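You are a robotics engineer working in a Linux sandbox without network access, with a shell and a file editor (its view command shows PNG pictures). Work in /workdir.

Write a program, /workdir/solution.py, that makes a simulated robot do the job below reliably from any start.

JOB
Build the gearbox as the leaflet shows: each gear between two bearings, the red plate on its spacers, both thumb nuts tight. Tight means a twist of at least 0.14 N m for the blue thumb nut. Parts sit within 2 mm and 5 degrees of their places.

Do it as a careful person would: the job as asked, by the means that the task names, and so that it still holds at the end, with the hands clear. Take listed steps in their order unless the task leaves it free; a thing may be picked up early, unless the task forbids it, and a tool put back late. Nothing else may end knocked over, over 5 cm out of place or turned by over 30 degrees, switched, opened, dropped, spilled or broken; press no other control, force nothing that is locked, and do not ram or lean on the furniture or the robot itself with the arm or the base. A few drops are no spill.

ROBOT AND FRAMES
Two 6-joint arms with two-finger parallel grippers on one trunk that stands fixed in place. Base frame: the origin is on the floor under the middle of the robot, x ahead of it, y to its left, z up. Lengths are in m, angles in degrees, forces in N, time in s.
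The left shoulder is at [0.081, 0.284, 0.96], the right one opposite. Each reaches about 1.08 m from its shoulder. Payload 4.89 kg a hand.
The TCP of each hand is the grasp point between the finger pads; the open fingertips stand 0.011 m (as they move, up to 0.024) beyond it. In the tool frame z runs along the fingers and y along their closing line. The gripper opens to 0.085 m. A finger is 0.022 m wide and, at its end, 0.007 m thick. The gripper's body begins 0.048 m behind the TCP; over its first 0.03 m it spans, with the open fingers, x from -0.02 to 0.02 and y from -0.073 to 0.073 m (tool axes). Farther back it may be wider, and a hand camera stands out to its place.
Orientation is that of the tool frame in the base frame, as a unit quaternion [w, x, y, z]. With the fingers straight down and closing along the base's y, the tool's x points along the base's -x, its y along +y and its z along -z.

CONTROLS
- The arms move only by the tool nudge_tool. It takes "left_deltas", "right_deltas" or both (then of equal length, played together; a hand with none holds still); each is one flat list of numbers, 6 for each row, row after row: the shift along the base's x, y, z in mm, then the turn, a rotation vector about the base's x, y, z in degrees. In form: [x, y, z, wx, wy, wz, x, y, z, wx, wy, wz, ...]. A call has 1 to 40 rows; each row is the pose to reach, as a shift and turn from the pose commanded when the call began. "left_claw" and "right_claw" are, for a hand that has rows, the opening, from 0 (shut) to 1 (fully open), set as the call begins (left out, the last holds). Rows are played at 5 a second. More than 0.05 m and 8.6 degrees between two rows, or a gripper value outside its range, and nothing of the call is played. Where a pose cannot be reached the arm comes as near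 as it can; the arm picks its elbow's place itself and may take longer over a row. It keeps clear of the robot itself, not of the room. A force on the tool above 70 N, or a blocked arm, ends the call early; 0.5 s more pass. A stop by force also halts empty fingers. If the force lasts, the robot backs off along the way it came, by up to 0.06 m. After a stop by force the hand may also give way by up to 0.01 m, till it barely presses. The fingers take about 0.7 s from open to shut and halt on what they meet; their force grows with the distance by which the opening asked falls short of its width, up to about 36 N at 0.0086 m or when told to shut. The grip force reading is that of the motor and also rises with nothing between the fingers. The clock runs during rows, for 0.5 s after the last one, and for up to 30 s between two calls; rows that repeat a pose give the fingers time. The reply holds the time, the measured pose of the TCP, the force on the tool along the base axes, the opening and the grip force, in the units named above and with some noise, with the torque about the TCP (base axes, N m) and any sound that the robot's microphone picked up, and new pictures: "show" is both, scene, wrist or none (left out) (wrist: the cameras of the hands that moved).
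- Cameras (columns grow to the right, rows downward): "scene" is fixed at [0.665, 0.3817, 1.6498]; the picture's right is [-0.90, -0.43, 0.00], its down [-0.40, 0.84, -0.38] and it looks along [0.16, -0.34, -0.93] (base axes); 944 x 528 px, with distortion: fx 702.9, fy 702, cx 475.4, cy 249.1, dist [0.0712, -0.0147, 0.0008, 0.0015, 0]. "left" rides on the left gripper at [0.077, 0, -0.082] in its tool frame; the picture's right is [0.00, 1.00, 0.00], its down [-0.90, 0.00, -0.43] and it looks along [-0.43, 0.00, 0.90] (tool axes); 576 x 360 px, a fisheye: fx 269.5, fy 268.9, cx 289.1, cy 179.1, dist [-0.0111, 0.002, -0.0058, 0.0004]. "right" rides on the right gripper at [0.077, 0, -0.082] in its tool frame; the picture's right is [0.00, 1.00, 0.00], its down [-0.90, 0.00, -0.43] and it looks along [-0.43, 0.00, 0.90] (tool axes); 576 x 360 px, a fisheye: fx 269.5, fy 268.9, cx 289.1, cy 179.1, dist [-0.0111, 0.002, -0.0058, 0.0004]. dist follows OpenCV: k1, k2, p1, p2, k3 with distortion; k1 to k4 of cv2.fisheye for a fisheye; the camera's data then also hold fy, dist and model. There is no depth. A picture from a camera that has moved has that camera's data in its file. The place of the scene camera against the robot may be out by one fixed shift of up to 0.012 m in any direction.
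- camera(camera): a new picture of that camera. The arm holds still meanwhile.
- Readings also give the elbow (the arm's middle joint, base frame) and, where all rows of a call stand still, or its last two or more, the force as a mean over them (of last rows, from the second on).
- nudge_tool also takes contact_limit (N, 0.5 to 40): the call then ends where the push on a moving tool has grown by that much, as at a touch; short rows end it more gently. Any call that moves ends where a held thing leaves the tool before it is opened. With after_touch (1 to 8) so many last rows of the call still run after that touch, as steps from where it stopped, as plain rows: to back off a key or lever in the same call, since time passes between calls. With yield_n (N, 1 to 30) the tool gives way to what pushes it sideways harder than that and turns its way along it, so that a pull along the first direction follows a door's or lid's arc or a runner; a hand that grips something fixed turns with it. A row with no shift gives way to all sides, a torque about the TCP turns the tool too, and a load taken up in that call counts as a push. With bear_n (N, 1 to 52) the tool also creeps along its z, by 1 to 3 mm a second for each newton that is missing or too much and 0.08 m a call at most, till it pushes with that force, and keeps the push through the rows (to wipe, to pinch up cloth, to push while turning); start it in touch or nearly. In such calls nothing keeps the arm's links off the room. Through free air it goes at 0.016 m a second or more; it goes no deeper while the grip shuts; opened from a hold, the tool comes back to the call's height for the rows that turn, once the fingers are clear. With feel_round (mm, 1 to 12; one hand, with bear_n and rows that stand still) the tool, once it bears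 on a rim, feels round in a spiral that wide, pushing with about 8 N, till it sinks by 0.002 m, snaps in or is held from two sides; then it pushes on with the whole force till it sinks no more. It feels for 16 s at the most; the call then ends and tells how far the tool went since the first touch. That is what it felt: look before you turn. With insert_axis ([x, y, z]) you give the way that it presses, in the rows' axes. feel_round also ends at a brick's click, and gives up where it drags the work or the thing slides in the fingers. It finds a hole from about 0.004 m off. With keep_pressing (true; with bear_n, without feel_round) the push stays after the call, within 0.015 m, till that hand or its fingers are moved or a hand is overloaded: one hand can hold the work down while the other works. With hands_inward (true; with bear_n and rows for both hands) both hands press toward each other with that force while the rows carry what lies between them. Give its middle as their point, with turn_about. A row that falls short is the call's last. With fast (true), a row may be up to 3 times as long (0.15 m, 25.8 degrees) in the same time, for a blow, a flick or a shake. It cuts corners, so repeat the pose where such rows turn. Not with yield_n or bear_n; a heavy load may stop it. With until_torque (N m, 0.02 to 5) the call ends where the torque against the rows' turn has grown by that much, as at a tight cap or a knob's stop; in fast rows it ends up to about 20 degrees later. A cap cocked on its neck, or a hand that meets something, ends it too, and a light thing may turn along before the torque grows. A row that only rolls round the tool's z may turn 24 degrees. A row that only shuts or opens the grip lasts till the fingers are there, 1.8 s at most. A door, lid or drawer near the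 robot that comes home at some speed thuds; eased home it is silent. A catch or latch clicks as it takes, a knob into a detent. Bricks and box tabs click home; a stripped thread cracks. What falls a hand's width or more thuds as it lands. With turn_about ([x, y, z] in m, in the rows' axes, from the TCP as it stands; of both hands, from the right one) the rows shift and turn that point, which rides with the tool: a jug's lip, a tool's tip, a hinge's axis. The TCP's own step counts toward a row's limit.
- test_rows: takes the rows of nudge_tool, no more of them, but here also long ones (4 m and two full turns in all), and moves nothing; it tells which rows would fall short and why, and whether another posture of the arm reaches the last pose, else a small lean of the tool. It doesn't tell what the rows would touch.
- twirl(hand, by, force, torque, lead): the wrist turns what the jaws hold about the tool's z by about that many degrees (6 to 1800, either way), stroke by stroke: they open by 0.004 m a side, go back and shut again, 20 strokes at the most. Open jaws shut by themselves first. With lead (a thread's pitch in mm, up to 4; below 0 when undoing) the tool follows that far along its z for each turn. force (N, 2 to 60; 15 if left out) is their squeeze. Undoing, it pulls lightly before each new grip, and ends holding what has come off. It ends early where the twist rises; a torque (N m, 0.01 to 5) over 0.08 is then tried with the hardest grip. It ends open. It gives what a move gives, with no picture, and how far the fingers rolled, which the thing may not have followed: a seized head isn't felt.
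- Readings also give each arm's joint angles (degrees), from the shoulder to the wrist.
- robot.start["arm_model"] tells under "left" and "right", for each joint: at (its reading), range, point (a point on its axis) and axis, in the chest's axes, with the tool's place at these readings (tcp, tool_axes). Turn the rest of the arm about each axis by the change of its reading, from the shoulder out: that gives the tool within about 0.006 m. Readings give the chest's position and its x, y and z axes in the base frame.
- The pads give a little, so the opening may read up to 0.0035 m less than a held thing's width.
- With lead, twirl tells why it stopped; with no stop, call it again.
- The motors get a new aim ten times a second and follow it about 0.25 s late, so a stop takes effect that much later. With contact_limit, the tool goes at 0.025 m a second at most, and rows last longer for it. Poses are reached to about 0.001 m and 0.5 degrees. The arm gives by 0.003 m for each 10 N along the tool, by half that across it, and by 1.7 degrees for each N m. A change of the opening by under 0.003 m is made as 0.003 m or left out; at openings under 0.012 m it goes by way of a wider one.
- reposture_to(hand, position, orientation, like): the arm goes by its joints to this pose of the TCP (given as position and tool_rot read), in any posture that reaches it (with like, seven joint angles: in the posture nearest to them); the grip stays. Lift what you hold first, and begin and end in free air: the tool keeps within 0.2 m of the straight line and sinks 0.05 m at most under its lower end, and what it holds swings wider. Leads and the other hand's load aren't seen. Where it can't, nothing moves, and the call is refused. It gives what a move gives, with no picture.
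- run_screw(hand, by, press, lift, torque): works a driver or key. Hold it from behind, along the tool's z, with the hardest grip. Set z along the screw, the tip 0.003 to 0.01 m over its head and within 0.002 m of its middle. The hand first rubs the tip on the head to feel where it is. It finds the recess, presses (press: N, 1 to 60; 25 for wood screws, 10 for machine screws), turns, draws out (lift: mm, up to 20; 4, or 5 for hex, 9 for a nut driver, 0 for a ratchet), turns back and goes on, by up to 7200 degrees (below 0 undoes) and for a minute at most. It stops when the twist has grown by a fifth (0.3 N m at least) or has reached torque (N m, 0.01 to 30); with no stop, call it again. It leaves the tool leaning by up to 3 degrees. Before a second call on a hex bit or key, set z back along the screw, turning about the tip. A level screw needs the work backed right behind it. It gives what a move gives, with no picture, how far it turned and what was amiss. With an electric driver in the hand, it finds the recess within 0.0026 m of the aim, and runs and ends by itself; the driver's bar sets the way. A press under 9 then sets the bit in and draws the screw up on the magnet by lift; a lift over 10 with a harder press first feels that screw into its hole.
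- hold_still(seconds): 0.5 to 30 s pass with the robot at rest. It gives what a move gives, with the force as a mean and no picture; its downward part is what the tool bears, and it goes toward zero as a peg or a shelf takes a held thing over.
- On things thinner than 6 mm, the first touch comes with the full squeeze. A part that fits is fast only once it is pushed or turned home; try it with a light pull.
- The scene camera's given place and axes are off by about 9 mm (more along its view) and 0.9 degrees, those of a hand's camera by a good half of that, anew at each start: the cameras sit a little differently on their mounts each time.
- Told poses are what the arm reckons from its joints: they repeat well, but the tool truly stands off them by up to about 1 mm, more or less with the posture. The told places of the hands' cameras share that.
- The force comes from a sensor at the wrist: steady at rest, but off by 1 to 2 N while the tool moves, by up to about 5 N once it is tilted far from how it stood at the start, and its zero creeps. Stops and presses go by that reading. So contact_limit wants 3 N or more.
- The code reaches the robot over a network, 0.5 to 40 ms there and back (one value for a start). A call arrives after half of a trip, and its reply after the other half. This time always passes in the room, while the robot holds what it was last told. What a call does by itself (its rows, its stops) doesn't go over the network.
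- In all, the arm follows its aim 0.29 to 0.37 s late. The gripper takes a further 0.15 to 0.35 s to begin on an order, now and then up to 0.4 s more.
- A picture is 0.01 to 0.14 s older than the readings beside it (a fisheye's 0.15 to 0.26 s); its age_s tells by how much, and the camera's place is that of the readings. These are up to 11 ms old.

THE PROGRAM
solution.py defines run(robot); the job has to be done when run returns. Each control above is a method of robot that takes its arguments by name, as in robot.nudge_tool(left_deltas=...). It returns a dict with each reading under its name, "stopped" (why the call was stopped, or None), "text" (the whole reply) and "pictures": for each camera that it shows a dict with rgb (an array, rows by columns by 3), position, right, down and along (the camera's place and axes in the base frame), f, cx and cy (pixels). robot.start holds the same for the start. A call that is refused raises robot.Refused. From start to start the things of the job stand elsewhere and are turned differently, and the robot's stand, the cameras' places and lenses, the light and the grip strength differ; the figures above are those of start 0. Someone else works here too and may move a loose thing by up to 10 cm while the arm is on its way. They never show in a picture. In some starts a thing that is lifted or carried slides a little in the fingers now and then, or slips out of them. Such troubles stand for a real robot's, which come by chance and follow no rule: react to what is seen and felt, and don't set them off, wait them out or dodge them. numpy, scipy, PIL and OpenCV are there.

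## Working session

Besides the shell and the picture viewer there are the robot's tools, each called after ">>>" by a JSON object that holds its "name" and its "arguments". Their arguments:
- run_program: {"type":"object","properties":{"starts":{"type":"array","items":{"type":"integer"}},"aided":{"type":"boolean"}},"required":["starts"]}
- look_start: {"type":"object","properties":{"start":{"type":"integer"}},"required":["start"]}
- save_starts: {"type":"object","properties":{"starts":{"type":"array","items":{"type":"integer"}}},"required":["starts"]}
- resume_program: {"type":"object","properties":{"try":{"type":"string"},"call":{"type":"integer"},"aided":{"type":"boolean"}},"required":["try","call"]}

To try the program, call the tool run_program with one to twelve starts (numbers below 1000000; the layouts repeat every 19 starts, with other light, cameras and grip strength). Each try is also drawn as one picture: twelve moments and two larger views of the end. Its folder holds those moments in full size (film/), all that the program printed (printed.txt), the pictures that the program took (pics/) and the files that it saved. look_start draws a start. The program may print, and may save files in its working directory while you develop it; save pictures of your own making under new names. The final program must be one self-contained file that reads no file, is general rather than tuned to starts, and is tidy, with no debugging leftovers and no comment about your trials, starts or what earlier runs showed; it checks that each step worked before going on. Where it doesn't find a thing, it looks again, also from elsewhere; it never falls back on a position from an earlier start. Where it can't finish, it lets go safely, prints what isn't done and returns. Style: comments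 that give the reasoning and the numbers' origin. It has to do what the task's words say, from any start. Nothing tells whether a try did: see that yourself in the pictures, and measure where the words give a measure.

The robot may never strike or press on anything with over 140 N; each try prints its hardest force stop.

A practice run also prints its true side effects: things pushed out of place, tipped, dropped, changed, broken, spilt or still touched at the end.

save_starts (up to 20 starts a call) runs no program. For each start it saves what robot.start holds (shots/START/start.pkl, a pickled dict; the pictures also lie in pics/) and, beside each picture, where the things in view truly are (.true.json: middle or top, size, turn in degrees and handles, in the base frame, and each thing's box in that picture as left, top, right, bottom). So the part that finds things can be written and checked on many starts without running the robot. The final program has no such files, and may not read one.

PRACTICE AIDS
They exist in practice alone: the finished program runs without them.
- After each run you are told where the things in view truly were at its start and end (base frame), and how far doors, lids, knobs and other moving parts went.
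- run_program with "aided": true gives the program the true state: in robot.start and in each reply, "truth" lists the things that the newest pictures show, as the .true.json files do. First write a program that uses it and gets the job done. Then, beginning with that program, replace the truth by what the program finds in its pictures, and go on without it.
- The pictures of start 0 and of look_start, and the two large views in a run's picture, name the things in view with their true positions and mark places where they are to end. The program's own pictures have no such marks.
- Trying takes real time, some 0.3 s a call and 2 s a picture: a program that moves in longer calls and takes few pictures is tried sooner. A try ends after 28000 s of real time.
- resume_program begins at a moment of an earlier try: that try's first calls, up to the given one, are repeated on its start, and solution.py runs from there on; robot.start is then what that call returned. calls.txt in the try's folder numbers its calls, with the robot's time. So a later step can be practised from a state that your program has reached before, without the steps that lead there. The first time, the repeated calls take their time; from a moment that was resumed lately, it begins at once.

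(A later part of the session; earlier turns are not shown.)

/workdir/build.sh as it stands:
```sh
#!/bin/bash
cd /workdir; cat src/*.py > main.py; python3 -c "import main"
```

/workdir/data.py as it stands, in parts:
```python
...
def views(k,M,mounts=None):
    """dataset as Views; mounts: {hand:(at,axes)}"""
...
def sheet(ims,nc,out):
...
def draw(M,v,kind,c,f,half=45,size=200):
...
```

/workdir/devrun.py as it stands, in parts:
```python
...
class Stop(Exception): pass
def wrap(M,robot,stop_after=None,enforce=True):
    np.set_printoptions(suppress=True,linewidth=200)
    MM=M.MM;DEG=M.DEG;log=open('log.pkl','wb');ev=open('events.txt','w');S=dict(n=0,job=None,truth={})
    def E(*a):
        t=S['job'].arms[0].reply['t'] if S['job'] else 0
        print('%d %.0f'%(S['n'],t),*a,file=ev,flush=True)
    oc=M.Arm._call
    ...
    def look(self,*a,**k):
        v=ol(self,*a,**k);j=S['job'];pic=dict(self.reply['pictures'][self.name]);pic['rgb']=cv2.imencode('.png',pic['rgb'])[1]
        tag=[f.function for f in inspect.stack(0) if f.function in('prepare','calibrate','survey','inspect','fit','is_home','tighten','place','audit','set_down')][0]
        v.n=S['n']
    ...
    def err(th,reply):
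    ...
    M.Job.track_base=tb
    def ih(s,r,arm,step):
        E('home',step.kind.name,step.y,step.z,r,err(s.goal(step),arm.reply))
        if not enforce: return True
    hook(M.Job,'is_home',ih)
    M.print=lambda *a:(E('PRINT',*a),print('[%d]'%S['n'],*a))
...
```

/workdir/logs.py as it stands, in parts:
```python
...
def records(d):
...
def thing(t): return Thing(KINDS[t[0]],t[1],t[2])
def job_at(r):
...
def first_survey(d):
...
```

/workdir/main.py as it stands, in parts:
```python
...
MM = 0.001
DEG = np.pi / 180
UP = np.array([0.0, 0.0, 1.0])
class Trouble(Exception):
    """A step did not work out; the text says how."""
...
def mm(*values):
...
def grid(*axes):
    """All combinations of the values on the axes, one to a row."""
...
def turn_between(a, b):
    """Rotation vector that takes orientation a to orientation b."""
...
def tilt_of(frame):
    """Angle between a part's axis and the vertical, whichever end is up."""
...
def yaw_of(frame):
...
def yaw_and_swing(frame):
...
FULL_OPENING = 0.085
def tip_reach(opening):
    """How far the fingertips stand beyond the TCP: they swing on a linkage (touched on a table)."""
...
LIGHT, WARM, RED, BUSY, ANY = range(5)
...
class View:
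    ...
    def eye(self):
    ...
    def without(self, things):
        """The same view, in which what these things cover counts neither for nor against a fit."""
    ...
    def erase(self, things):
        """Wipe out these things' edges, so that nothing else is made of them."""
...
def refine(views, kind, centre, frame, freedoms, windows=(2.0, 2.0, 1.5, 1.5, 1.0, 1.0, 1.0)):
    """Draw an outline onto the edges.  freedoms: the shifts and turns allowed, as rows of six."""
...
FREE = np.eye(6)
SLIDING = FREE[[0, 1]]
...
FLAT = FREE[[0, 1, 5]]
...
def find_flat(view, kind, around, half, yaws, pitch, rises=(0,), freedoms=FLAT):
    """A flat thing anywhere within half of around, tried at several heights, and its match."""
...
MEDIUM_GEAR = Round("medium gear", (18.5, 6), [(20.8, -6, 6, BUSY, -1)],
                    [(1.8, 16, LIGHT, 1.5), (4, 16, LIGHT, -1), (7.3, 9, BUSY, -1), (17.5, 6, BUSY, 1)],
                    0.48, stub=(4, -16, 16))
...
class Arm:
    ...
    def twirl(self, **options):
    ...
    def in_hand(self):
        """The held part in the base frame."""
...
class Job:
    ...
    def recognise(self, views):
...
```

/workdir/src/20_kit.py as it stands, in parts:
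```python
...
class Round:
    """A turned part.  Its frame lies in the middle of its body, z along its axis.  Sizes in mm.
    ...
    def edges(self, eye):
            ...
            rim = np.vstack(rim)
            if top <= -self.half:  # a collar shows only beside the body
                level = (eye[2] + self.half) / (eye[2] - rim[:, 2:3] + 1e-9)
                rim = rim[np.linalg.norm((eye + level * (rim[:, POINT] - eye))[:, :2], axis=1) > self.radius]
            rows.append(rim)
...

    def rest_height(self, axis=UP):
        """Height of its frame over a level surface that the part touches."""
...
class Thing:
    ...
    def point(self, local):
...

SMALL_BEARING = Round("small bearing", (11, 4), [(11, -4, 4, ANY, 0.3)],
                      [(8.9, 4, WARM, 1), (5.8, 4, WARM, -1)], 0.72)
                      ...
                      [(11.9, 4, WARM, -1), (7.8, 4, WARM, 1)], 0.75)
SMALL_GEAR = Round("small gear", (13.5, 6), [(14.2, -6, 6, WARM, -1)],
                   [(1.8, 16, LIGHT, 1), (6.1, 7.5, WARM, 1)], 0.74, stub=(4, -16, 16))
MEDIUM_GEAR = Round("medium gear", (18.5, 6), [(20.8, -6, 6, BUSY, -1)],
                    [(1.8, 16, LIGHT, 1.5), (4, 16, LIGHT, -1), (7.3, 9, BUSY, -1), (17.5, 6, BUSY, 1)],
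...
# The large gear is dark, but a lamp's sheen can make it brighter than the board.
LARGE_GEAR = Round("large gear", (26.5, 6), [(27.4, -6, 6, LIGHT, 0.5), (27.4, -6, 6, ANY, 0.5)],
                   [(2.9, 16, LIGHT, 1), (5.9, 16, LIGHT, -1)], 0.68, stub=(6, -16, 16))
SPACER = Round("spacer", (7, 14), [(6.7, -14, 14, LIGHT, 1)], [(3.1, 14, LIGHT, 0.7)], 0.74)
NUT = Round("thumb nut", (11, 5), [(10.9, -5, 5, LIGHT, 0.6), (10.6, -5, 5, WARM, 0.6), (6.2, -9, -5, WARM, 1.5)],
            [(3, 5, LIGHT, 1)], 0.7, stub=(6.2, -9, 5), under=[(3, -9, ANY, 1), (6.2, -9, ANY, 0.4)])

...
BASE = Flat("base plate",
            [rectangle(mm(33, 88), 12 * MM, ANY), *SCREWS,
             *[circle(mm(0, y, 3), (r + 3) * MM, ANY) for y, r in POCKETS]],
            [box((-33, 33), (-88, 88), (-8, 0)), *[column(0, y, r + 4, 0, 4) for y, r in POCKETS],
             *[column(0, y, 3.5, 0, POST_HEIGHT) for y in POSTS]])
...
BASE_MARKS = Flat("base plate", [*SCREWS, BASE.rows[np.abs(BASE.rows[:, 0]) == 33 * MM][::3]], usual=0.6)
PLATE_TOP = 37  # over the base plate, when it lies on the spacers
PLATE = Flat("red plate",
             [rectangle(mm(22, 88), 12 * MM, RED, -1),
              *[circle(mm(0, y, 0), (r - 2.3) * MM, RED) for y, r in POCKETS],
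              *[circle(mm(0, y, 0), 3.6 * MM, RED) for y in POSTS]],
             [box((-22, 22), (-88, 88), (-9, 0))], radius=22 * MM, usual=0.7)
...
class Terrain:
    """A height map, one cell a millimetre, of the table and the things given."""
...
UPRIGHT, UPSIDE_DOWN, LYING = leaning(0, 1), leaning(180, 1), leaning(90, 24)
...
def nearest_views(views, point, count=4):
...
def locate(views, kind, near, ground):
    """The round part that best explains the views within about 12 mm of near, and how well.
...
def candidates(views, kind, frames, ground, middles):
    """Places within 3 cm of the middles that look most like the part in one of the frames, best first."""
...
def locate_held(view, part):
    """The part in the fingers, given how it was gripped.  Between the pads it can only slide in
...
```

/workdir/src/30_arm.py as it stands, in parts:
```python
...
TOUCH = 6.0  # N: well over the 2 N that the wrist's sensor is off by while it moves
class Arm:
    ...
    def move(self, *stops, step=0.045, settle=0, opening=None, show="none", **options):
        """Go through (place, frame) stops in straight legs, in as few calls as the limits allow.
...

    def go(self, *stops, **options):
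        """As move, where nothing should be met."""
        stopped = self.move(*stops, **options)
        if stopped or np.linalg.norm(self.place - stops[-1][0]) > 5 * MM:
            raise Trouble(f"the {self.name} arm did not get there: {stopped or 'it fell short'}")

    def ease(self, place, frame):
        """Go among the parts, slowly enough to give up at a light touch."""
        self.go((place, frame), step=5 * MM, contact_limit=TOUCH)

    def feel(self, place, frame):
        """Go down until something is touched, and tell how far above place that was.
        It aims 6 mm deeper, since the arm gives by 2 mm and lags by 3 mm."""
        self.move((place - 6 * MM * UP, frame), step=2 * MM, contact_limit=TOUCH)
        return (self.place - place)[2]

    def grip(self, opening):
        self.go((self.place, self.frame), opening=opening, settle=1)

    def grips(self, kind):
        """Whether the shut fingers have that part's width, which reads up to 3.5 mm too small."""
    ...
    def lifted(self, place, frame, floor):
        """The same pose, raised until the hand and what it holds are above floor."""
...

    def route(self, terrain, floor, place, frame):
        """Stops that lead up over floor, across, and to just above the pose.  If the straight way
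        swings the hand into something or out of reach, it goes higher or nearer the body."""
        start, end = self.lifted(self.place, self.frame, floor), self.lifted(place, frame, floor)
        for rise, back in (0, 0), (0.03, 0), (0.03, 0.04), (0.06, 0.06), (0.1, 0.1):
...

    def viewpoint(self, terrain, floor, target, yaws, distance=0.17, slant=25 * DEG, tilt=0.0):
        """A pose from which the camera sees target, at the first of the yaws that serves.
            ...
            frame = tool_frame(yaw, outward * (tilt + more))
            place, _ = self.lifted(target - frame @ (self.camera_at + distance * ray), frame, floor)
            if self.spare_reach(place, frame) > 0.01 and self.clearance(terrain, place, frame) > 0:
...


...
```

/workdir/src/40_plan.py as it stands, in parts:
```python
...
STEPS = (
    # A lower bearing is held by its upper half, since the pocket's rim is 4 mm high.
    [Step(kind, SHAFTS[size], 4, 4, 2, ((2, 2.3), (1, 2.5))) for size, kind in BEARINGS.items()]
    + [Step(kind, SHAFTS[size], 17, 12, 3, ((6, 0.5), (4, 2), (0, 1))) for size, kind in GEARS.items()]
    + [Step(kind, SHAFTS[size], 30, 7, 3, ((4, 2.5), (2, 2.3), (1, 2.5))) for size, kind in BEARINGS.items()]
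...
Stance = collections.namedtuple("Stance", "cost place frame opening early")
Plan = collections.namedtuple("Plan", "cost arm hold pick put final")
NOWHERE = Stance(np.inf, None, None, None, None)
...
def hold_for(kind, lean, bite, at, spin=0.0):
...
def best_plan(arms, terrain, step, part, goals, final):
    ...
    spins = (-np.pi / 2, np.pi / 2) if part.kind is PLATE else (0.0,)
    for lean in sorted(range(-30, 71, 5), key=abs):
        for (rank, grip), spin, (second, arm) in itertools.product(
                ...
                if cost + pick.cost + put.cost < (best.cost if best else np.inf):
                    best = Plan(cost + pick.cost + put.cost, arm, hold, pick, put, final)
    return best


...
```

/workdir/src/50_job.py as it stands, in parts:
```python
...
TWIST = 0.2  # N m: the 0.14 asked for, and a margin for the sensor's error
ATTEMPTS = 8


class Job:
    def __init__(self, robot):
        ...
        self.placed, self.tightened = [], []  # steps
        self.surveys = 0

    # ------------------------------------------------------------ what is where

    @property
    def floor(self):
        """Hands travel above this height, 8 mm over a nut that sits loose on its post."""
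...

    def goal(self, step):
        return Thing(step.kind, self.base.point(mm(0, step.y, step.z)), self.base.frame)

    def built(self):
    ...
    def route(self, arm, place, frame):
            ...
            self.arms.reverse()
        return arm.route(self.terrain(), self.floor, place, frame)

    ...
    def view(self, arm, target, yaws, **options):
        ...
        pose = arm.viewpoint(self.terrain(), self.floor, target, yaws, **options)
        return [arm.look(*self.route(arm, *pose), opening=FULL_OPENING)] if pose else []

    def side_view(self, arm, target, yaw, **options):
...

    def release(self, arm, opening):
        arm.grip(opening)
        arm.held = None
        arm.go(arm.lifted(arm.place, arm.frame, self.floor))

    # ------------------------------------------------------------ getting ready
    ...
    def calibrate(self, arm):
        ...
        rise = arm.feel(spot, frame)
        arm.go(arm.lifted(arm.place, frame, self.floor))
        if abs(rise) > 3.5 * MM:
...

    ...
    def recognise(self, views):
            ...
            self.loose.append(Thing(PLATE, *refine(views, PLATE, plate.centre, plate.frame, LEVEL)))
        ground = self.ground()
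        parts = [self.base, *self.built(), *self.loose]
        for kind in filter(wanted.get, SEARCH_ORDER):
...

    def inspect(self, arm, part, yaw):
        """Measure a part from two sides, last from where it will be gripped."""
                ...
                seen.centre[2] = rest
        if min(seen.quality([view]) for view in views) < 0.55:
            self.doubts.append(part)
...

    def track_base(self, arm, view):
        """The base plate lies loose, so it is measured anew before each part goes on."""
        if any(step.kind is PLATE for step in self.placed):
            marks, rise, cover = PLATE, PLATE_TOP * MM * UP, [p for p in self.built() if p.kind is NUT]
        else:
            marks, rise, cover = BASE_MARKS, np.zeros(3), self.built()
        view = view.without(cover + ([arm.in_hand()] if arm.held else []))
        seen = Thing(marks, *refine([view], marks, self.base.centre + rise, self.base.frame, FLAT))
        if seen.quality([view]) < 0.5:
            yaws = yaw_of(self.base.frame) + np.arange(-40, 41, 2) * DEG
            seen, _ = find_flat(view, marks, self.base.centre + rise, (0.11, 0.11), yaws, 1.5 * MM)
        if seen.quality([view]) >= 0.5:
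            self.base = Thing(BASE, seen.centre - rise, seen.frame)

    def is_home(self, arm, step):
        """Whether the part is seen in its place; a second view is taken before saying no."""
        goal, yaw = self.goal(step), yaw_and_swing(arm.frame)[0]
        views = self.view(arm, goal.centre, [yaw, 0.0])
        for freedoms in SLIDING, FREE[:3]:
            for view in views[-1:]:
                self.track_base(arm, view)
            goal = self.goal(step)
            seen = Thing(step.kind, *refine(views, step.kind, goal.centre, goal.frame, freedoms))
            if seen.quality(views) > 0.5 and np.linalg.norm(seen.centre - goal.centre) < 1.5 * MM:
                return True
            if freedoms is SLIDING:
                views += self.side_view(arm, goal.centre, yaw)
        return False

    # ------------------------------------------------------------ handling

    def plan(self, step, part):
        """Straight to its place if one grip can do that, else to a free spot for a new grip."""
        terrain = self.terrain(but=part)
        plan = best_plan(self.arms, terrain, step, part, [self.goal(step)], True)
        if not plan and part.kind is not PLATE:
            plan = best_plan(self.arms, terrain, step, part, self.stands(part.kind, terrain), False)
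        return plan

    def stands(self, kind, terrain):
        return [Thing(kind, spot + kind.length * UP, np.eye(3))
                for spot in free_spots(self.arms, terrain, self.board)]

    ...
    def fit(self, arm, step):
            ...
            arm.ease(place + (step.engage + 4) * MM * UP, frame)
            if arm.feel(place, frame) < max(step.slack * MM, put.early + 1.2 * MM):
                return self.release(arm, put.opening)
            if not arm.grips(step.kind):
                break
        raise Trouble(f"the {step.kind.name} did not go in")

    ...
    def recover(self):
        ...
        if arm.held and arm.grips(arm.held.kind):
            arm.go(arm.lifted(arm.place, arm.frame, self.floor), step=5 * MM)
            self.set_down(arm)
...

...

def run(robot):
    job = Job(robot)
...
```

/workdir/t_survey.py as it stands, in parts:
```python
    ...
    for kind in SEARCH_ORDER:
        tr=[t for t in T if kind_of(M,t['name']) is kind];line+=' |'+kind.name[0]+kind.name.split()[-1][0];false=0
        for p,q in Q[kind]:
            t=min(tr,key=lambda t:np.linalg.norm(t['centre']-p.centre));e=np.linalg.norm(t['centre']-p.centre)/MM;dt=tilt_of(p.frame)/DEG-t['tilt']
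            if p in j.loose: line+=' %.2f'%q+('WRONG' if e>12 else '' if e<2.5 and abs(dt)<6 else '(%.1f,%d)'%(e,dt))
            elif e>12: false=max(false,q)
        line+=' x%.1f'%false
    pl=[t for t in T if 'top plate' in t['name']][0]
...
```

```bash
cd /workdir; python3 - <<'E'
p='src/20_kit.py';s=open(p).read()
s=s.replace("[(3, 5, LIGHT, 1)], 0.7, stub","[(3, 5, LIGHT, 1)], 0.75, stub")
s=s.replace("(5.9, 16, LIGHT, -1)], 0.68,","(5.9, 16, LIGHT, -1)], 0.63,")
open(p,'w').write(s)

p='src/30_arm.py';s=open(p).read()
a=s.index('    def go(');b=s.index('    def grip(')
s=s[:a]+'''    def go(self, *stops, **options):
        """As move, where nothing should be met."""
        stopped = self.move(*stops, **options)
        if stopped:
            raise Trouble(f"the {self.name} arm was stopped: {stopped}")

    def ease(self, place, frame):
        """Go among the parts, slowly enough to give up at a light touch."""
        if (self.move((place, frame), step=5 * MM, settle=1, contact_limit=TOUCH)
                or np.linalg.norm(self.place - place) > 2.5 * MM):
            raise Trouble(f"the {self.name} hand met something on its way")

    def feel(self, place, frame):
        """Go down until something is touched, and tell how far above place that was.  It aims
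        10 mm deeper: the arm gives by 2 mm and lags by 3 mm before a touch is felt."""
        self.move((place - 10 * MM * UP, frame), step=2 * MM, contact_limit=TOUCH)
        return (self.place - place)[2]

'''+s[b:]
s=s.replace("def route(self, terrain, floor, place, frame):","def route(self, terrain, place, frame):")
s=s.replace('''lead up over floor, across,''','''lead up over the parts, across,''')
s=s.replace("        start, end = self.lifted(self.place","        floor = terrain.floor\n        start, end = self.lifted(self.place")
s=s.replace("def viewpoint(self, terrain, floor, target,","def viewpoint(self, terrain, target,").replace("distance * ray), frame, floor)","distance * ray), frame, terrain.floor)")
open(p,'w').write(s)

p='src/50_job.py';s=open(p).read()
a=s.index('    @property\n    def floor');b=s.index('    def goal(')
s=s[:a]+s[b:]
s=s.replace("self.terrain(), self.floor, ","self.terrain(), ")
s=s.replace('''        arm.grip(opening)
        arm.held = None
        arm.go(arm.lifted(arm.place, arm.frame, self.floor))
''','''        arm.grip(opening)
        arm.held = None
        self.lift(arm)
''')
s=s.replace('''    def release(self''','''    def lift(self, arm, **options):
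        arm.go(arm.lifted(arm.place, arm.frame, Terrain(self.board, []).floor), **options)

    def release(self''')
s=s.replace("arm.go(arm.lifted(arm.place, frame, self.floor))","self.lift(arm)").replace("arm.go(arm.lifted(arm.place, arm.frame, self.floor), step=5 * MM)","self.lift(arm, step=5 * MM)").replace("arm.go(arm.lifted(arm.place, arm.frame, self.floor))","self.lift(arm)")
a=s.index('        ground = self.ground()\n        parts = [self.base');b=s.index('    def inspect(')
s=s[:a]+'''        parts = [*self.built(), *self.loose]
        for kind in filter(wanted.get, SEARCH_ORDER):
            for view in views:
                view.erase(parts)
            parts = self.search(views, kind, wanted[kind])
            self.loose += parts

    def search(self, views, kind, count):
        """The likeliest parts of a kind, on the board or up to 12 cm off it, short of the leaflet."""
        ground, finds = self.ground(), []
        middles = self.board.point(MM * grid(range(-210, 181, 60), range(-390, 391, 60), [0]))
        for frames in UPRIGHT, LYING[:12]:
            for spot in itertools.islice(candidates(views, kind, frames, ground, middles), count + 2):
                part, quality = locate(nearest_views(views, spot), kind, spot, ground)
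                finds.append((part, quality - 0.25 * sum(map(part.is_like, self.doubts))))
            best = {}
            for part, quality in sorted(finds, key=lambda find: -find[1]):
                if quality > 0.4 and len(best) < count and not any(map(part.is_like, best)):
                    best[part] = quality
            if sum(quality > 0.8 for quality in best.values()) == count:
                break
        return list(best)

'''+s[b:]
s=s.replace("if min(seen.quality([view]) for view in views) < 0.55:","if seen.quality(views) < 0.6 or seen.quality(views[-1:]) < 0.3:")
s=s.replace("spot + kind.length * UP","spot + kind.rest_height() * UP")
s=s.replace('''            if arm.feel(place, frame) < max(step.slack * MM, put.early + 1.2 * MM):
                return self.release(arm, put.opening)
            if not arm.grips(step.kind):
                break
''','''            short = arm.feel(place, frame)
            if short < -4 * MM or not arm.grips(step.kind):
                break
            if short < max(step.slack * MM, put.early + 1.2 * MM):
                return self.release(arm, put.opening)
''')
open(p,'w').write(s)
E
./build.sh; sed -i "s/e=np.linalg.norm(t\['centre'\]-p.centre)\/MM;/e=np.linalg.norm(t['centre']-p.centre+(kind is NUT)*mm(0,0,2))\/MM;/; s/elif e>12: false=max(false,q)/elif e>12: false=max(false,(q,'B' if abs(p.centre-j.base.centre)[0]<.04 and abs(p.centre-j.base.centre)[1]<.095 else ''))/; s/;false=0/;false=(0,'')/; s/' x%.1f'%false/' x%.1f%s'%false/" t_survey.py; export OMP_NUM_THREADS=1 OPENBLAS_NUM_THREADS=1; python3 t_survey.py 012_start7 012_start2 & python3 t_survey.py 012_start1 012_start18; wait
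python3 - <<'E'
from logs import *
for d in '012_start1','012_start2','012_start7','012_start18':
    last=None;line=d
    for r in records(d):
        if r['tag']=='fit' and r['n']-1!=last and r['n']<260:
            v=view(r);h=thing(r['held']);p=Thing(h.kind,v.tool+v.frame@h.centre,v.frame@h.frame)
            if h.kind is NUT: p.centre=p.centre+2*MM*p.frame[:,2]
            s=locate_held(v,p);line+=' %s %.1f/%.0f/%.1f'%(h.kind.name[0]+h.kind.name.split()[-1][0],np.linalg.norm(s.centre-p.centre)/MM,turn_between(p.frame,s.frame)@v.frame[:,1]/DEG,s.quality([v]))
        if r['tag']=='fit': last=r['n']
    print(line)
E
```

```text
start1 |sg 0.84 x0.4 |lb 1.05 1.03 x0.3 |tn 1.04 1.07 x0.5 |sb 1.06 1.06 1.06 1.04 x0.4 |lg 0.87 x0.3 |ss 1.06 1.11 x0.4 |mg 1.04 x0.9 [ 0. -0.  4.] -0 16s
start7 |sg 0.81 x0.4 |lb 0.95 0.95 x0.3 |tn 0.95 0.95 x0.6 |sb 0.98 1.00 1.00 0.98 x0.3 |lg 0.87 x0.4 |ss 0.87 0.96 x0.4 |mg 0.92 x0.7 [-1. -0.  3.] 0 20s
start18 |sg 0.86 x0.3 |lb 1.05 1.03 x0.3B |tn 1.05 1.02 x0.5 |sb 1.06 1.04 1.04 0.99 x0.5 |lg 0.89 x0.3 |ss 1.05 1.04 x0.5 |mg 1.02 x0.9 [-0. -0.  3.] -0 17s
start2 |sg 0.96 x0.4 |lb 1.03 1.03 x0.3 |tn 0.96 1.01 x0.5 |sb 0.99 0.99 0.99 0.94 x0.4 |lg 1.04 x0.3 |ss 1.02 1.04 x0.5 |mg 0.96 x0.7 [-0.  0.  4.] -0 16s
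012_start1 lb 0.5/-1/1.0 sb 0.3/-0/1.0 sb 0.5/-1/1.0 mg 1.3/-0/1.0 sg 0.2/1/0.7 lg 0.7/1/0.7 lb 0.6/0/1.0 sb 0.3/-1/1.0 sb 0.2/-2/1.0 ss 0.4/-0/0.5 ss 0.0/-1/0.7 rp 0.1/0/1.2 tn 1.1/3/0.9 tn 1.1/10/0.7
012_start2 lb 0.1/1/1.0 sb 0.1/0/1.0 sb 0.5/-2/1.0 mg 0.0/0/0.8 sg 0.2/1/0.7 lg 0.4/1/0.8 lb 0.3/1/1.0 sb 1.1/-2/0.9 sb 0.0/-1/0.9 ss 0.3/-2/0.8 ss 0.4/2/0.7 ss 0.3/-1/0.8 ss 0.7/2/0.5 ss 1.1/2/0.6 rp 0.5/-0/1.1 tn 0.8/4/0.9 tn 0.5/1/0.6
012_start7 lb 0.1/1/1.0 sb 0.2/-0/1.0 sb 0.2/-2/0.9 mg 0.8/1/0.9 sg 0.2/-0/0.7 lg 0.8/2/0.7 lb 0.2/1/1.0 sb 0.0/-1/1.0 sb 0.6/-1/0.9 ss 0.2/-2/0.9
012_start18 lb 0.3/-1/0.9 sb 0.3/0/1.0 sb 0.4/-1/0.9 mg 0.9/1/1.0 sg 0.3/3/0.6 sg 0.1/1/0.7 lg 0.3/1/0.6 lb 0.2/0/0.9 sb 0.3/-1/1.0 sb 0.3/0/1.0 ss 0.1/-1/0.7 ss 0.4/-3/0.7 rp 0.6/0/1.0 tn 0.2/8/0.7 tn 0.7/2/0.7
```

```bash
cd /workdir; export OMP_NUM_THREADS=1 OPENBLAS_NUM_THREADS=1; python3 - <<'E'
from logs import *
ims=[]
for d in '012_start1','012_start18':
    rs=first_survey(d);V=[view(r) for r in rs];j=job_at(rs[-1]);Q=[];ol=M.locate
    def loc(*a):
        p,q=ol(*a)
        if p.kind is MEDIUM_GEAR: Q.append((p,q,a[0]))
        return p,q
    M.locate=loc;j.recognise(V);M.locate=ol
    for p,q,vs in Q:
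        print(np.round((p.centre-j.board.centre)/MM),round(tilt_of(p.frame)/DEG),round(q,2),[round(p.quality([v]),1) for v in vs])
        ims+=[draw(M,v,p.kind,p.centre,p.frame,half=50,size=200) for v in vs[:2]]
sheet(ims,6,'v/a.png')
E
```

```text
[ 85. 154.  20.] 0 1.04 [np.float64(1.0), np.float64(1.1), np.float64(1.0), np.float64(0.9)]
[-138.  155.   16.] 74 0.88 [np.float64(0.8), np.float64(1.0), np.float64(0.7)]
[-197.  220.    2.] 86 0.77 [np.float64(0.9), np.float64(0.7), np.float64(0.5)]
[ 86. 155.  19.] 0 1.02 [np.float64(1.1), np.float64(1.0), np.float64(0.9), np.float64(0.9)]
[-138.  155.   15.] 74 0.94 [np.float64(0.9), np.float64(0.9), np.float64(0.8)]
[-196.  102.   15.] 90 0.7 [np.float64(0.7), np.float64(0.7), np.float64(0.6)]
```

View /workdir/v/a.png

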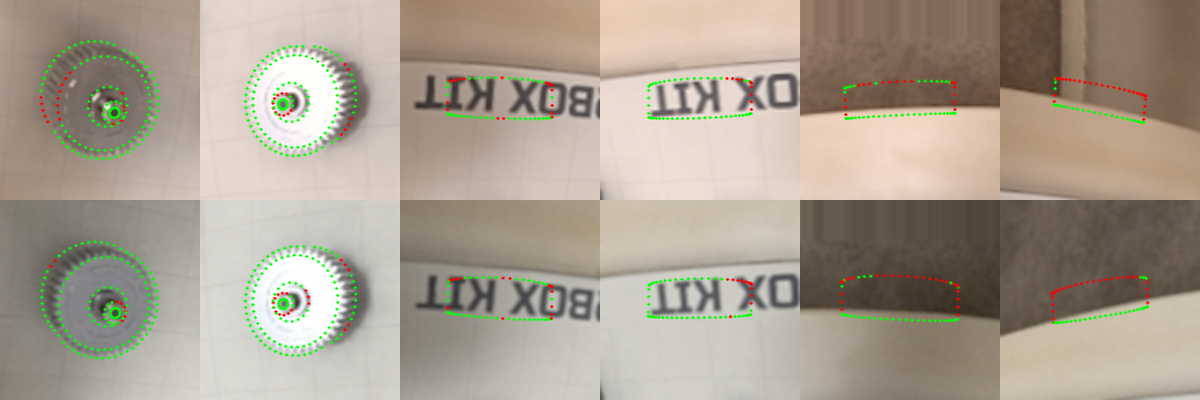

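```bash
cd /workdir; python3 - <<'E'
p='src/20_kit.py';s=open(p).read()
s=s.replace('''            if top <= -self.half:  # a collar shows only beside the body
                level = (eye[2] + self.half) / (eye[2] - rim[:, 2:3] + 1e-9)
''','''            if radius < self.radius - 2 * MM:  # a collar or shaft shows only beside the body
                level = (eye[2] - np.sign(top) * self.half) / (eye[2] - rim[:, 2:3] + 1e-9)
''')
s=s.replace('''SMALL_BEARING = Round(''','''def shaft_ends(radius):
    return [(radius, 9, 16, ANY, 1), (radius, -16, -9, ANY, 1)]


SMALL_BEARING = Round(''',1)
s=s.replace("[(14.2, -6, 6, WARM, -1)]","[(14.2, -6, 6, WARM, -1), *shaft_ends(3.6)]").replace("[(20.8, -6, 6, BUSY, -1)]","[(20.8, -6, 6, BUSY, -1), *shaft_ends(3.6)]").replace("(27.4, -6, 6, ANY, 0.5)]","(27.4, -6, 6, ANY, 0.5), *shaft_ends(5.6)]")
open(p,'w').write(s)

p='src/40_plan.py';s=open(p).read()
s=s.replace('"cost arm hold pick put final"','"cost arm hold pick put goal final"').replace("arm, hold, pick, put, final)","arm, hold, pick, put, goal, final)").replace("range(-30, 71, 5)","range(-30, 91, 5)")
open(p,'w').write(s)

p='src/50_job.py';s=open(p).read()
s=s.replace("ATTEMPTS = 8\n","PATIENCE = 8  # troubles in a row, and a quarter of those in all, before giving up\n")
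s=s.replace("        self.surveys = 0\n","        self.surveys = self.troubles = 0\n        self.lost = False  # a part has slipped, and may have fallen into its place\n")
s=s.replace('''        return [arm.look(*self.route(arm, *pose), opening=FULL_OPENING)] if pose else []
''','''        opening = None if arm.held else FULL_OPENING
        return [arm.look(*self.route(arm, *pose), opening=opening)] if pose else []
''')
s=s.replace("finds.append((part, quality - 0.25 * sum(map(part.is_like, self.doubts))))",
"doubt = 0.25 * sum(map(part.is_like, self.doubts)) + 0.1 * (tilt_of(part.frame) > 60 * DEG)\n                finds.append((part, quality - doubt))")
s=s.replace("if sum(quality > 0.8 for quality","if sum(quality > 0.75 for quality")
a=s.index('    def track_base(');b=s.index('def run(robot)')
s=s[:a]+'''    def track_base(self, arm, view):
        """The base plate lies loose, so it is measured anew before each part goes on: in this
        view, or else in one from higher up, where it is also searched for farther off."""
        covered = any(step.kind is PLATE for step in self.placed)
        marks, whole = (PLATE, PLATE) if covered else (BASE_MARKS, BASE)
        rise = covered * PLATE_TOP * MM * UP
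        cover = [part for part in self.built() if part.kind is NUT or not covered]

        def fit(view, centre, frame):
            view = view.without(cover + ([arm.in_hand()] if arm.held else []))
            seen = Thing(marks, *refine([view], marks, centre, frame, FLAT))
            return seen if seen.quality([view]) > 0.5 else None

        was = self.base.centre + rise, self.base.frame
        seen = fit(view, *was)
        for view in [] if seen else self.view(arm, was[0], [0.0], distance=0.24, slant=12 * DEG):
            yaws = yaw_of(self.base.frame) + np.arange(-40, 41, 2) * DEG
            rough, _ = find_flat(view, whole, was[0], (0.11, 0.11), yaws, 1.5 * MM)
            seen = fit(view, *was) or fit(view, rough.centre, rough.frame)
        if not seen:
            raise Trouble("the base plate is not seen")
        self.base = Thing(BASE, seen.centre - rise, seen.frame)

    def is_home(self, step):
        """Whether a part is in its place.  A second view is taken before saying no."""
        if step.kind in (SPACER, NUT):  # hard to see on a post, but plain to feel
            arm, stance = self.upright_stance(step)
            self.reach_for(arm, stance)
            there = arm.grips(step.kind)
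            self.release(arm, stance.opening)
            return there
        arm = self.arms[0]
        yaw, views = yaw_and_swing(arm.frame)[0], []
        for second in False, True:
            target = self.goal(step).centre
            more = self.side_view(arm, target, yaw) if second else self.view(arm, target, [yaw, 0.0])
            if more and step in self.placed:
                self.track_base(arm, more[0])
            goal, views = self.goal(step), views + more
            seen = Thing(step.kind, *refine(views, step.kind, goal.centre, goal.frame,
                                            FREE[:3] if len(views) > 1 else SLIDING))
            if seen.quality(views) > 0.5 and np.linalg.norm(seen.centre - goal.centre) < 1.5 * MM:
                return True
        return False

    # ------------------------------------------------------------ handling

    def plan(self, step, part):
        """Straight to its place if one grip can do that.  Else to a free spot for a new grip:
        upright or, failing that, lying."""
        terrain = self.terrain(but=part)
        plan = best_plan(self.arms, terrain, step, part, [self.goal(step)], True)
        for frames in () if part.kind is PLATE else (UPRIGHT, LYING[::6]):
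            plan = plan or best_plan(self.arms, terrain, step, part,
                                     self.rests(part.kind, frames, terrain), False)
        return plan

    def rests(self, kind, frames, terrain):
        """Where a part can be put aside.  The red plate goes back on its rails."""
        if kind is PLATE:
            return [Thing(PLATE, self.board.point(mm(-85, 0, 17)), self.base.frame)]
        return [Thing(kind, spot + kind.rest_height(frame[:, 2]) * UP, frame)
                for spot in free_spots(self.arms, terrain, self.board) for frame in frames]

    def choose(self, step):
        """A part for this step and a plan for it, after a survey if none is known.  One that has
        fallen on the base plate comes first, as it is in the way; then the handiest."""
        if not any(part.kind is step.kind for part in self.loose):
            self.survey()
        parts = [part for part in self.loose if part.kind is step.kind]
        plans = [(plan, part) for part in parts for plan in [self.plan(step, part)] if plan]
        if not plans:
            self.doubts += parts
            raise Trouble(f"no {step.kind.name} was found that can be gripped")
        return min(plans, key=lambda pair: (
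            np.any(np.abs((pair[1].centre - self.base.centre) @ self.base.frame)[:2] > mm(40, 95)),
            not pair[0].final, pair[0].cost))

    def upright_stance(self, step):
        """An arm and a pose to grip a part on a post, with the hand as upright as it can be."""
        terrain = Terrain(self.board, [self.base, *(self.goal(s) for s in self.placed if s is not step)])
        for lean in (0,) if step.kind is NUT else (0, -15, -30):
            hold = hold_for(step.kind, lean * DEG, *step.grips[0])
            arm, stance = min(((arm, best_stance(arm, terrain, hold, self.goal(step), mm(10)))
                               for arm in self.arms), key=lambda pair: pair[1].cost + 0.5 * (pair[0] is not self.arms[0]))
            if stance is not NOWHERE:
                return arm, stance
        raise Trouble(f"the {step.kind.name}'s place is out of reach")

    def reach_for(self, arm, stance):
        """Come straight down to the pose and shut the fingers there."""
        arm.go(*self.route(arm, stance.place, stance.frame), opening=stance.opening)
        arm.ease(stance.place, stance.frame)
        arm.go((stance.place, stance.frame), opening=0, settle=2)

    def pick(self, plan, part):
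        arm, stance = plan.arm, plan.pick
        self.reach_for(arm, stance)
        if not arm.grips(part.kind):
            self.release(arm, stance.opening)
            raise Trouble(f"the fingers did not close on the {part.kind.name}")
        arm.held = plan.hold
        self.loose.remove(part)
        arm.ease(stance.place + 15 * MM * UP, stance.frame)  # gently off a stand or peg

    def check_hold(self, arm, view):
        """Make sure that the part is still as it was gripped.  Pictures of a well held part are
        off by up to 1.3 mm and 8 degrees."""
        kind, expected = arm.held.kind, arm.in_hand()
        if not arm.grips(kind):
            raise Trouble(f"the {kind.name} slipped out of the fingers")
        seen = locate_held(view, expected)
        if seen.quality([view]) > 0.45 and (np.linalg.norm(seen.centre - expected.centre) > 2 * MM
                                            or np.linalg.norm(turn_between(seen.frame, expected.frame)) > 11 * DEG):
            arm.held = Thing(kind, (seen.centre - arm.place) @ arm.frame, arm.frame.T @ seen.frame)
            raise Trouble(f"the {kind.name} slid in the fingers")

    def fit(self, plan, step):
        """Take the held part to its place and let it down until it is felt to be home."""
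        arm, put = plan.arm, plan.put
        view = arm.look(*self.route(arm, put.place, put.frame))
        self.check_hold(arm, view)
        if step.kind is not PLATE:  # which hides the base plate
            self.track_base(arm, view)
        frame = self.base.frame @ plan.goal.frame.T @ put.frame
        home = self.goal(step).centre - frame @ arm.held.centre
        if np.linalg.norm((home - arm.place)[:2]) > 4 * MM:
            arm.go(*self.route(arm, home, frame))
        for x, y in PECKS:
            place = home + (x * np.cross(frame[:, 1], UP) + y * frame[:, 1]) * MM
            arm.ease(place + (step.engage + 4) * MM * UP, frame)
            short = arm.feel(place, frame)
            if short < -4 * MM or not arm.grips(step.kind):
                break
            if short < max(step.slack * MM, put.early + 1.2 * MM):
                return self.release(arm, put.opening)
        raise Trouble(f"the {step.kind.name} did not go in")

    def set_down(self, arm, put, rest):
        arm.go(*self.route(arm, put.place, put.frame))
        arm.feel(put.place, put.frame)
        self.loose.append(rest)
        self.release(arm, put.opening)

    def put_aside(self, arm):
        """Stand the held part on a free spot; or, if that can't be done, lay it down as it hangs."""
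        terrain = self.terrain()
        put, rest = min(((best_stance(arm, terrain, arm.held, rest, mm(7), mm(0, 2, 5, 12)), rest)
                         for rest in self.rests(arm.held.kind, UPRIGHT, terrain)), key=lambda pair: pair[0].cost)
        if put is NOWHERE:
            put = Stance(0, rest.centre - arm.frame @ arm.held.centre, arm.frame, arm.opening + 7 * MM, 0)
        self.set_down(arm, put, rest)

    def recover(self):
        """Empty the hand and raise it."""
        arm = self.arms[0]
        if arm.held:
            arm.grip(0)
            if arm.grips(arm.held.kind):
                self.lift(arm, step=5 * MM)
                return self.put_aside(arm)
            self.lost = True
        self.release(arm, arm.opening + 7 * MM)

    def persist(self, action):
        """Do something; after trouble start it again, trusting nothing that was seen before."""
        for attempt in range(PATIENCE):
            try:
                if attempt:
                    self.recover()
                    self.loose = []
                return action()
            except Trouble as trouble:
                print("trouble:", trouble)
                self.troubles += 1
                if self.troubles > 4 * PATIENCE:
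                    break
        raise Trouble("it failed too often")

    # ------------------------------------------------------------ the steps

    def place(self, step):
        """Fetch a part and fit it, with new grips on the way if need be."""
        lost, self.lost = self.lost, False
        if lost and self.is_home(step):
            return self.placed.append(step)
        for _ in range(4):
            plan, part = self.choose(step)
            if step.kind is PLATE:
                for view in self.view(plan.arm, self.base.centre, [yaw_and_swing(plan.put.frame)[0]]):
                    self.track_base(plan.arm, view)
            seen = self.inspect(plan.arm, part, yaw_and_swing(plan.pick.frame)[0])
            self.loose[self.loose.index(part)] = seen
            plan = self.plan(step, seen)
            if not plan:
                raise Trouble(f"the {step.kind.name} can't be gripped as it lies")
            self.pick(plan, seen)
            if plan.final:
                break
            self.set_down(plan.arm, plan.put, plan.goal)
        else:
            raise Trouble(f"no grip takes the {step.kind.name} to its place")
        self.fit(plan, step)
        self.placed.append(step)
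        if step.kind is not NUT and not self.is_home(step):  # a nut is felt for when it is tightened
            self.placed.remove(step)
            raise Trouble(f"the {step.kind.name} is not in its place")

    def tighten(self, step):
        """Screw a nut down with the hand upright over it, and feel that it has reached the plate."""
        arm, stance = self.upright_stance(step)
        offset, tight = stance.place - self.goal(step).centre, False
        for _ in range(5):
            self.track_base(arm, arm.look(*self.route(arm, stance.place, stance.frame), opening=0))
            # The shut fingers feel for its top.  It starts 6 mm higher than it ends.
            top = self.goal(step).centre + (NUT.half + tip_reach(0) - 6 * MM) * UP
            arm.go(*self.route(arm, top, stance.frame))
            left = arm.feel(top, stance.frame)
            self.lift(arm)
            if tight and left < 1.5 * MM:
                return self.tightened.append(step)
            self.reach_for(arm, stance._replace(place=self.goal(step).centre + offset + (left - 6 * MM) * UP))
            if not arm.grips(NUT):
                self.placed.remove(step)
                raise Trouble("the thumb nut is not on its post")
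            if tight:  # it jammed on its way down: back it off by a turn
                arm.twirl(by=-360, force=15, lead=-1)
            tight = "torque" in (arm.twirl(by=1800, force=15, torque=TWIST, lead=1) or "")  # 1 mm a turn
            self.lift(arm)
        raise Trouble("the thumb nut did not screw down")

    def undone(self):
        """What is left to do, in order: a method and its step."""
        return ([(self.place, step) for step in STEPS if step not in self.placed]
                + [(self.tighten, step) for step in STEPS if step.kind is NUT and step not in self.tightened])

    def advance(self):
        method, step = self.undone()[0]
        method(step)


def run(robot):
    job = Job(robot)
    try:
        job.prepare()
        while job.undone():
            job.persist(job.advance)
    except Trouble as trouble:
        print("giving up:", trouble)
    try:
        if job.undone() and job.base:
            job.recover()
        job.park(job.arms[0])
    except Trouble as trouble:
        print("the hand could not be taken clear:", trouble)
    undone = [f"{method.__name__} {step.kind.name}" for method, step in job.undone()]
    print("not done: " + ", ".join(undone) if undone else "the gearbox is built")
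'''
open(p,'w').write(s)

p='devrun.py';s=open(p).read()
s=s.replace('''    def ih(s,r,arm,step):
        E('home',step.kind.name,step.y,step.z,r,err(s.goal(step),arm.reply))
        if not enforce: return True
''','''    def ih(s,r,step):
        E('home',step.kind.name,step.y,step.z,r,err(s.goal(step),s.arms[0].reply))
''').replace("enforce=True","patience=4").replace("    MM=M.MM;","    M.PATIENCE=patience;MM=M.MM;").replace("'audit','set_down')]","'audit','set_down','track_base')]")
s=s.replace("        print('%d %.0f'","        if t>1800 and a[0]!='PRINT': raise Stop\n        print('%d %.0f'")
open(p,'w').write(s)
E
./build.sh; export OMP_NUM_THREADS=1 OPENBLAS_NUM_THREADS=1; python3 t_survey.py 012_start7 012_start18 & python3 t_close.py geal geas geam; wait
cat > t_home.py <<'E'
# is_home quality where the part is there (True) or its place is empty
from logs import *
import sys
R={}
for d in sys.argv[1:]:
    for r in records(d):
        if r['tag']!='is_home' or not r['placed']: continue
        v=view(r);j=job_at(r);n=r['placed'][-1]
        for i,st in enumerate(STEPS):
            if st.kind in(SPACER,NUT) or i<n or i>n+3: continue
            g=j.goal(st)
            if np.linalg.norm(g.centre-j.goal(STEPS[n]).centre)>.05: continue
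            s=Thing(st.kind,*refine([v],st.kind,g.centre,g.frame,SLIDING));e=np.linalg.norm(s.centre-g.centre)/MM
            R.setdefault((st.kind.name,st.z,i==n),[]).append((s.quality([v]),e))
for k,r in sorted(R.items()):
    r=np.array(r);print(k,len(r),'q %.2f..%.2f'%(r[:,0].min(),r[:,0].max()),'off max %.1f'%r[:,1].max() if k[2] else '')
E
python3 t_home.py 012_start1 012_start2 012_start7 012_start18
```

```text
small gear 19 mean [ 0.03 -0.08 -0.14  0.09  1.04  0.99] sd [0.28 0.5  0.88 0.39 0.09 0.1 ] max [0.6 1.2 2.4 1.7] minq [0.72 0.65]
medium gear 19 mean [-0.11 -0.07 -0.2   0.    1.03  0.92] sd [0.24 0.39 0.93 0.   0.06 0.08] max [0.5 1.1 2.2 0. ] minq [0.89 0.76]
large gear 19 mean [ 0.09  0.2  -0.67  0.01  0.99  0.93] sd [0.38 0.47 0.79 0.22 0.08 0.09] max [0.8 1.1 2.  0.8] minq [0.78 0.64]
start7 |sg 0.81 x0.4 |lb 0.95 0.95 x0.3 |tn 0.95 0.95 x0.6 |sb 0.98 1.00 1.00 0.98 x0.3 |lg 0.87 x0.3 |ss 0.87 0.96 x0.4 |mg 0.92 x0.5 [-1. -0.  3.] 0 24s
start18 |sg 0.75 x0.3 |lb 1.05 1.03 x0.3B |tn 1.05 1.02 x0.5 |sb 1.06 1.04 1.04 0.99 x0.5 |lg 0.88 x0.3 |ss 1.05 1.04 x0.5 |mg 1.02 x0.6 [-0. -0.  3.] -0 25s
('large bearing', 4, True) 4 q 0.99..1.04 off max 0.7
('large bearing', 30, False) 8 q -0.02..0.09 
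('large bearing', 30, True) 4 q 0.98..1.04 off max 1.4
('large gear', 17, False) 4 q 0.07..0.09 
('large gear', 17, True) 4 q 0.66..0.83 off max 1.0
('medium gear', 17, False) 12 q 0.05..0.25 
('medium gear', 17, True) 4 q 0.87..1.07 off max 0.8
('red plate', 37, False) 4 q 0.03..0.09 
('red plate', 37, True) 3 q 1.24..1.26 off max 0.7
('small bearing', 4, False) 8 q 0.17..0.31 
('small bearing', 4, True) 8 q 0.97..1.03 off max 1.3
('small bearing', 30, False) 16 q -0.12..0.17 
('small bearing', 30, True) 8 q 0.95..1.04 off max 1.4
('small gear', 17, False) 12 q -0.02..0.34 
('small gear', 17, True) 4 q 0.93..1.02 off max 0.5
```

```bash
cd /workdir && ls && wc -l src/*.py
```

```text
__pycache__
build.sh
cal1.pkl
cal1.py
cal1b.py
cal2.py
cal3.py
collect_main.py
collect_solution.py
data.py
dev.py
devrun.py
frozen
logs.py
main.py
mkdev.sh
mont.py
mounts.pkl
pics
runs
shots
solution.py
src
start0
t1.py
t_avg.py
t_cal.py
t_close.py
t_find.py
t_flat.py
t_home.py
t_plan.py
t_rad.py
t_survey.py
v
xlib.py
   91 src/00_head.py
  261 src/10_view.py
  264 src/20_kit.py
  219 src/30_arm.py
  109 src/40_plan.py
  447 src/50_job.py
 1391 total
```

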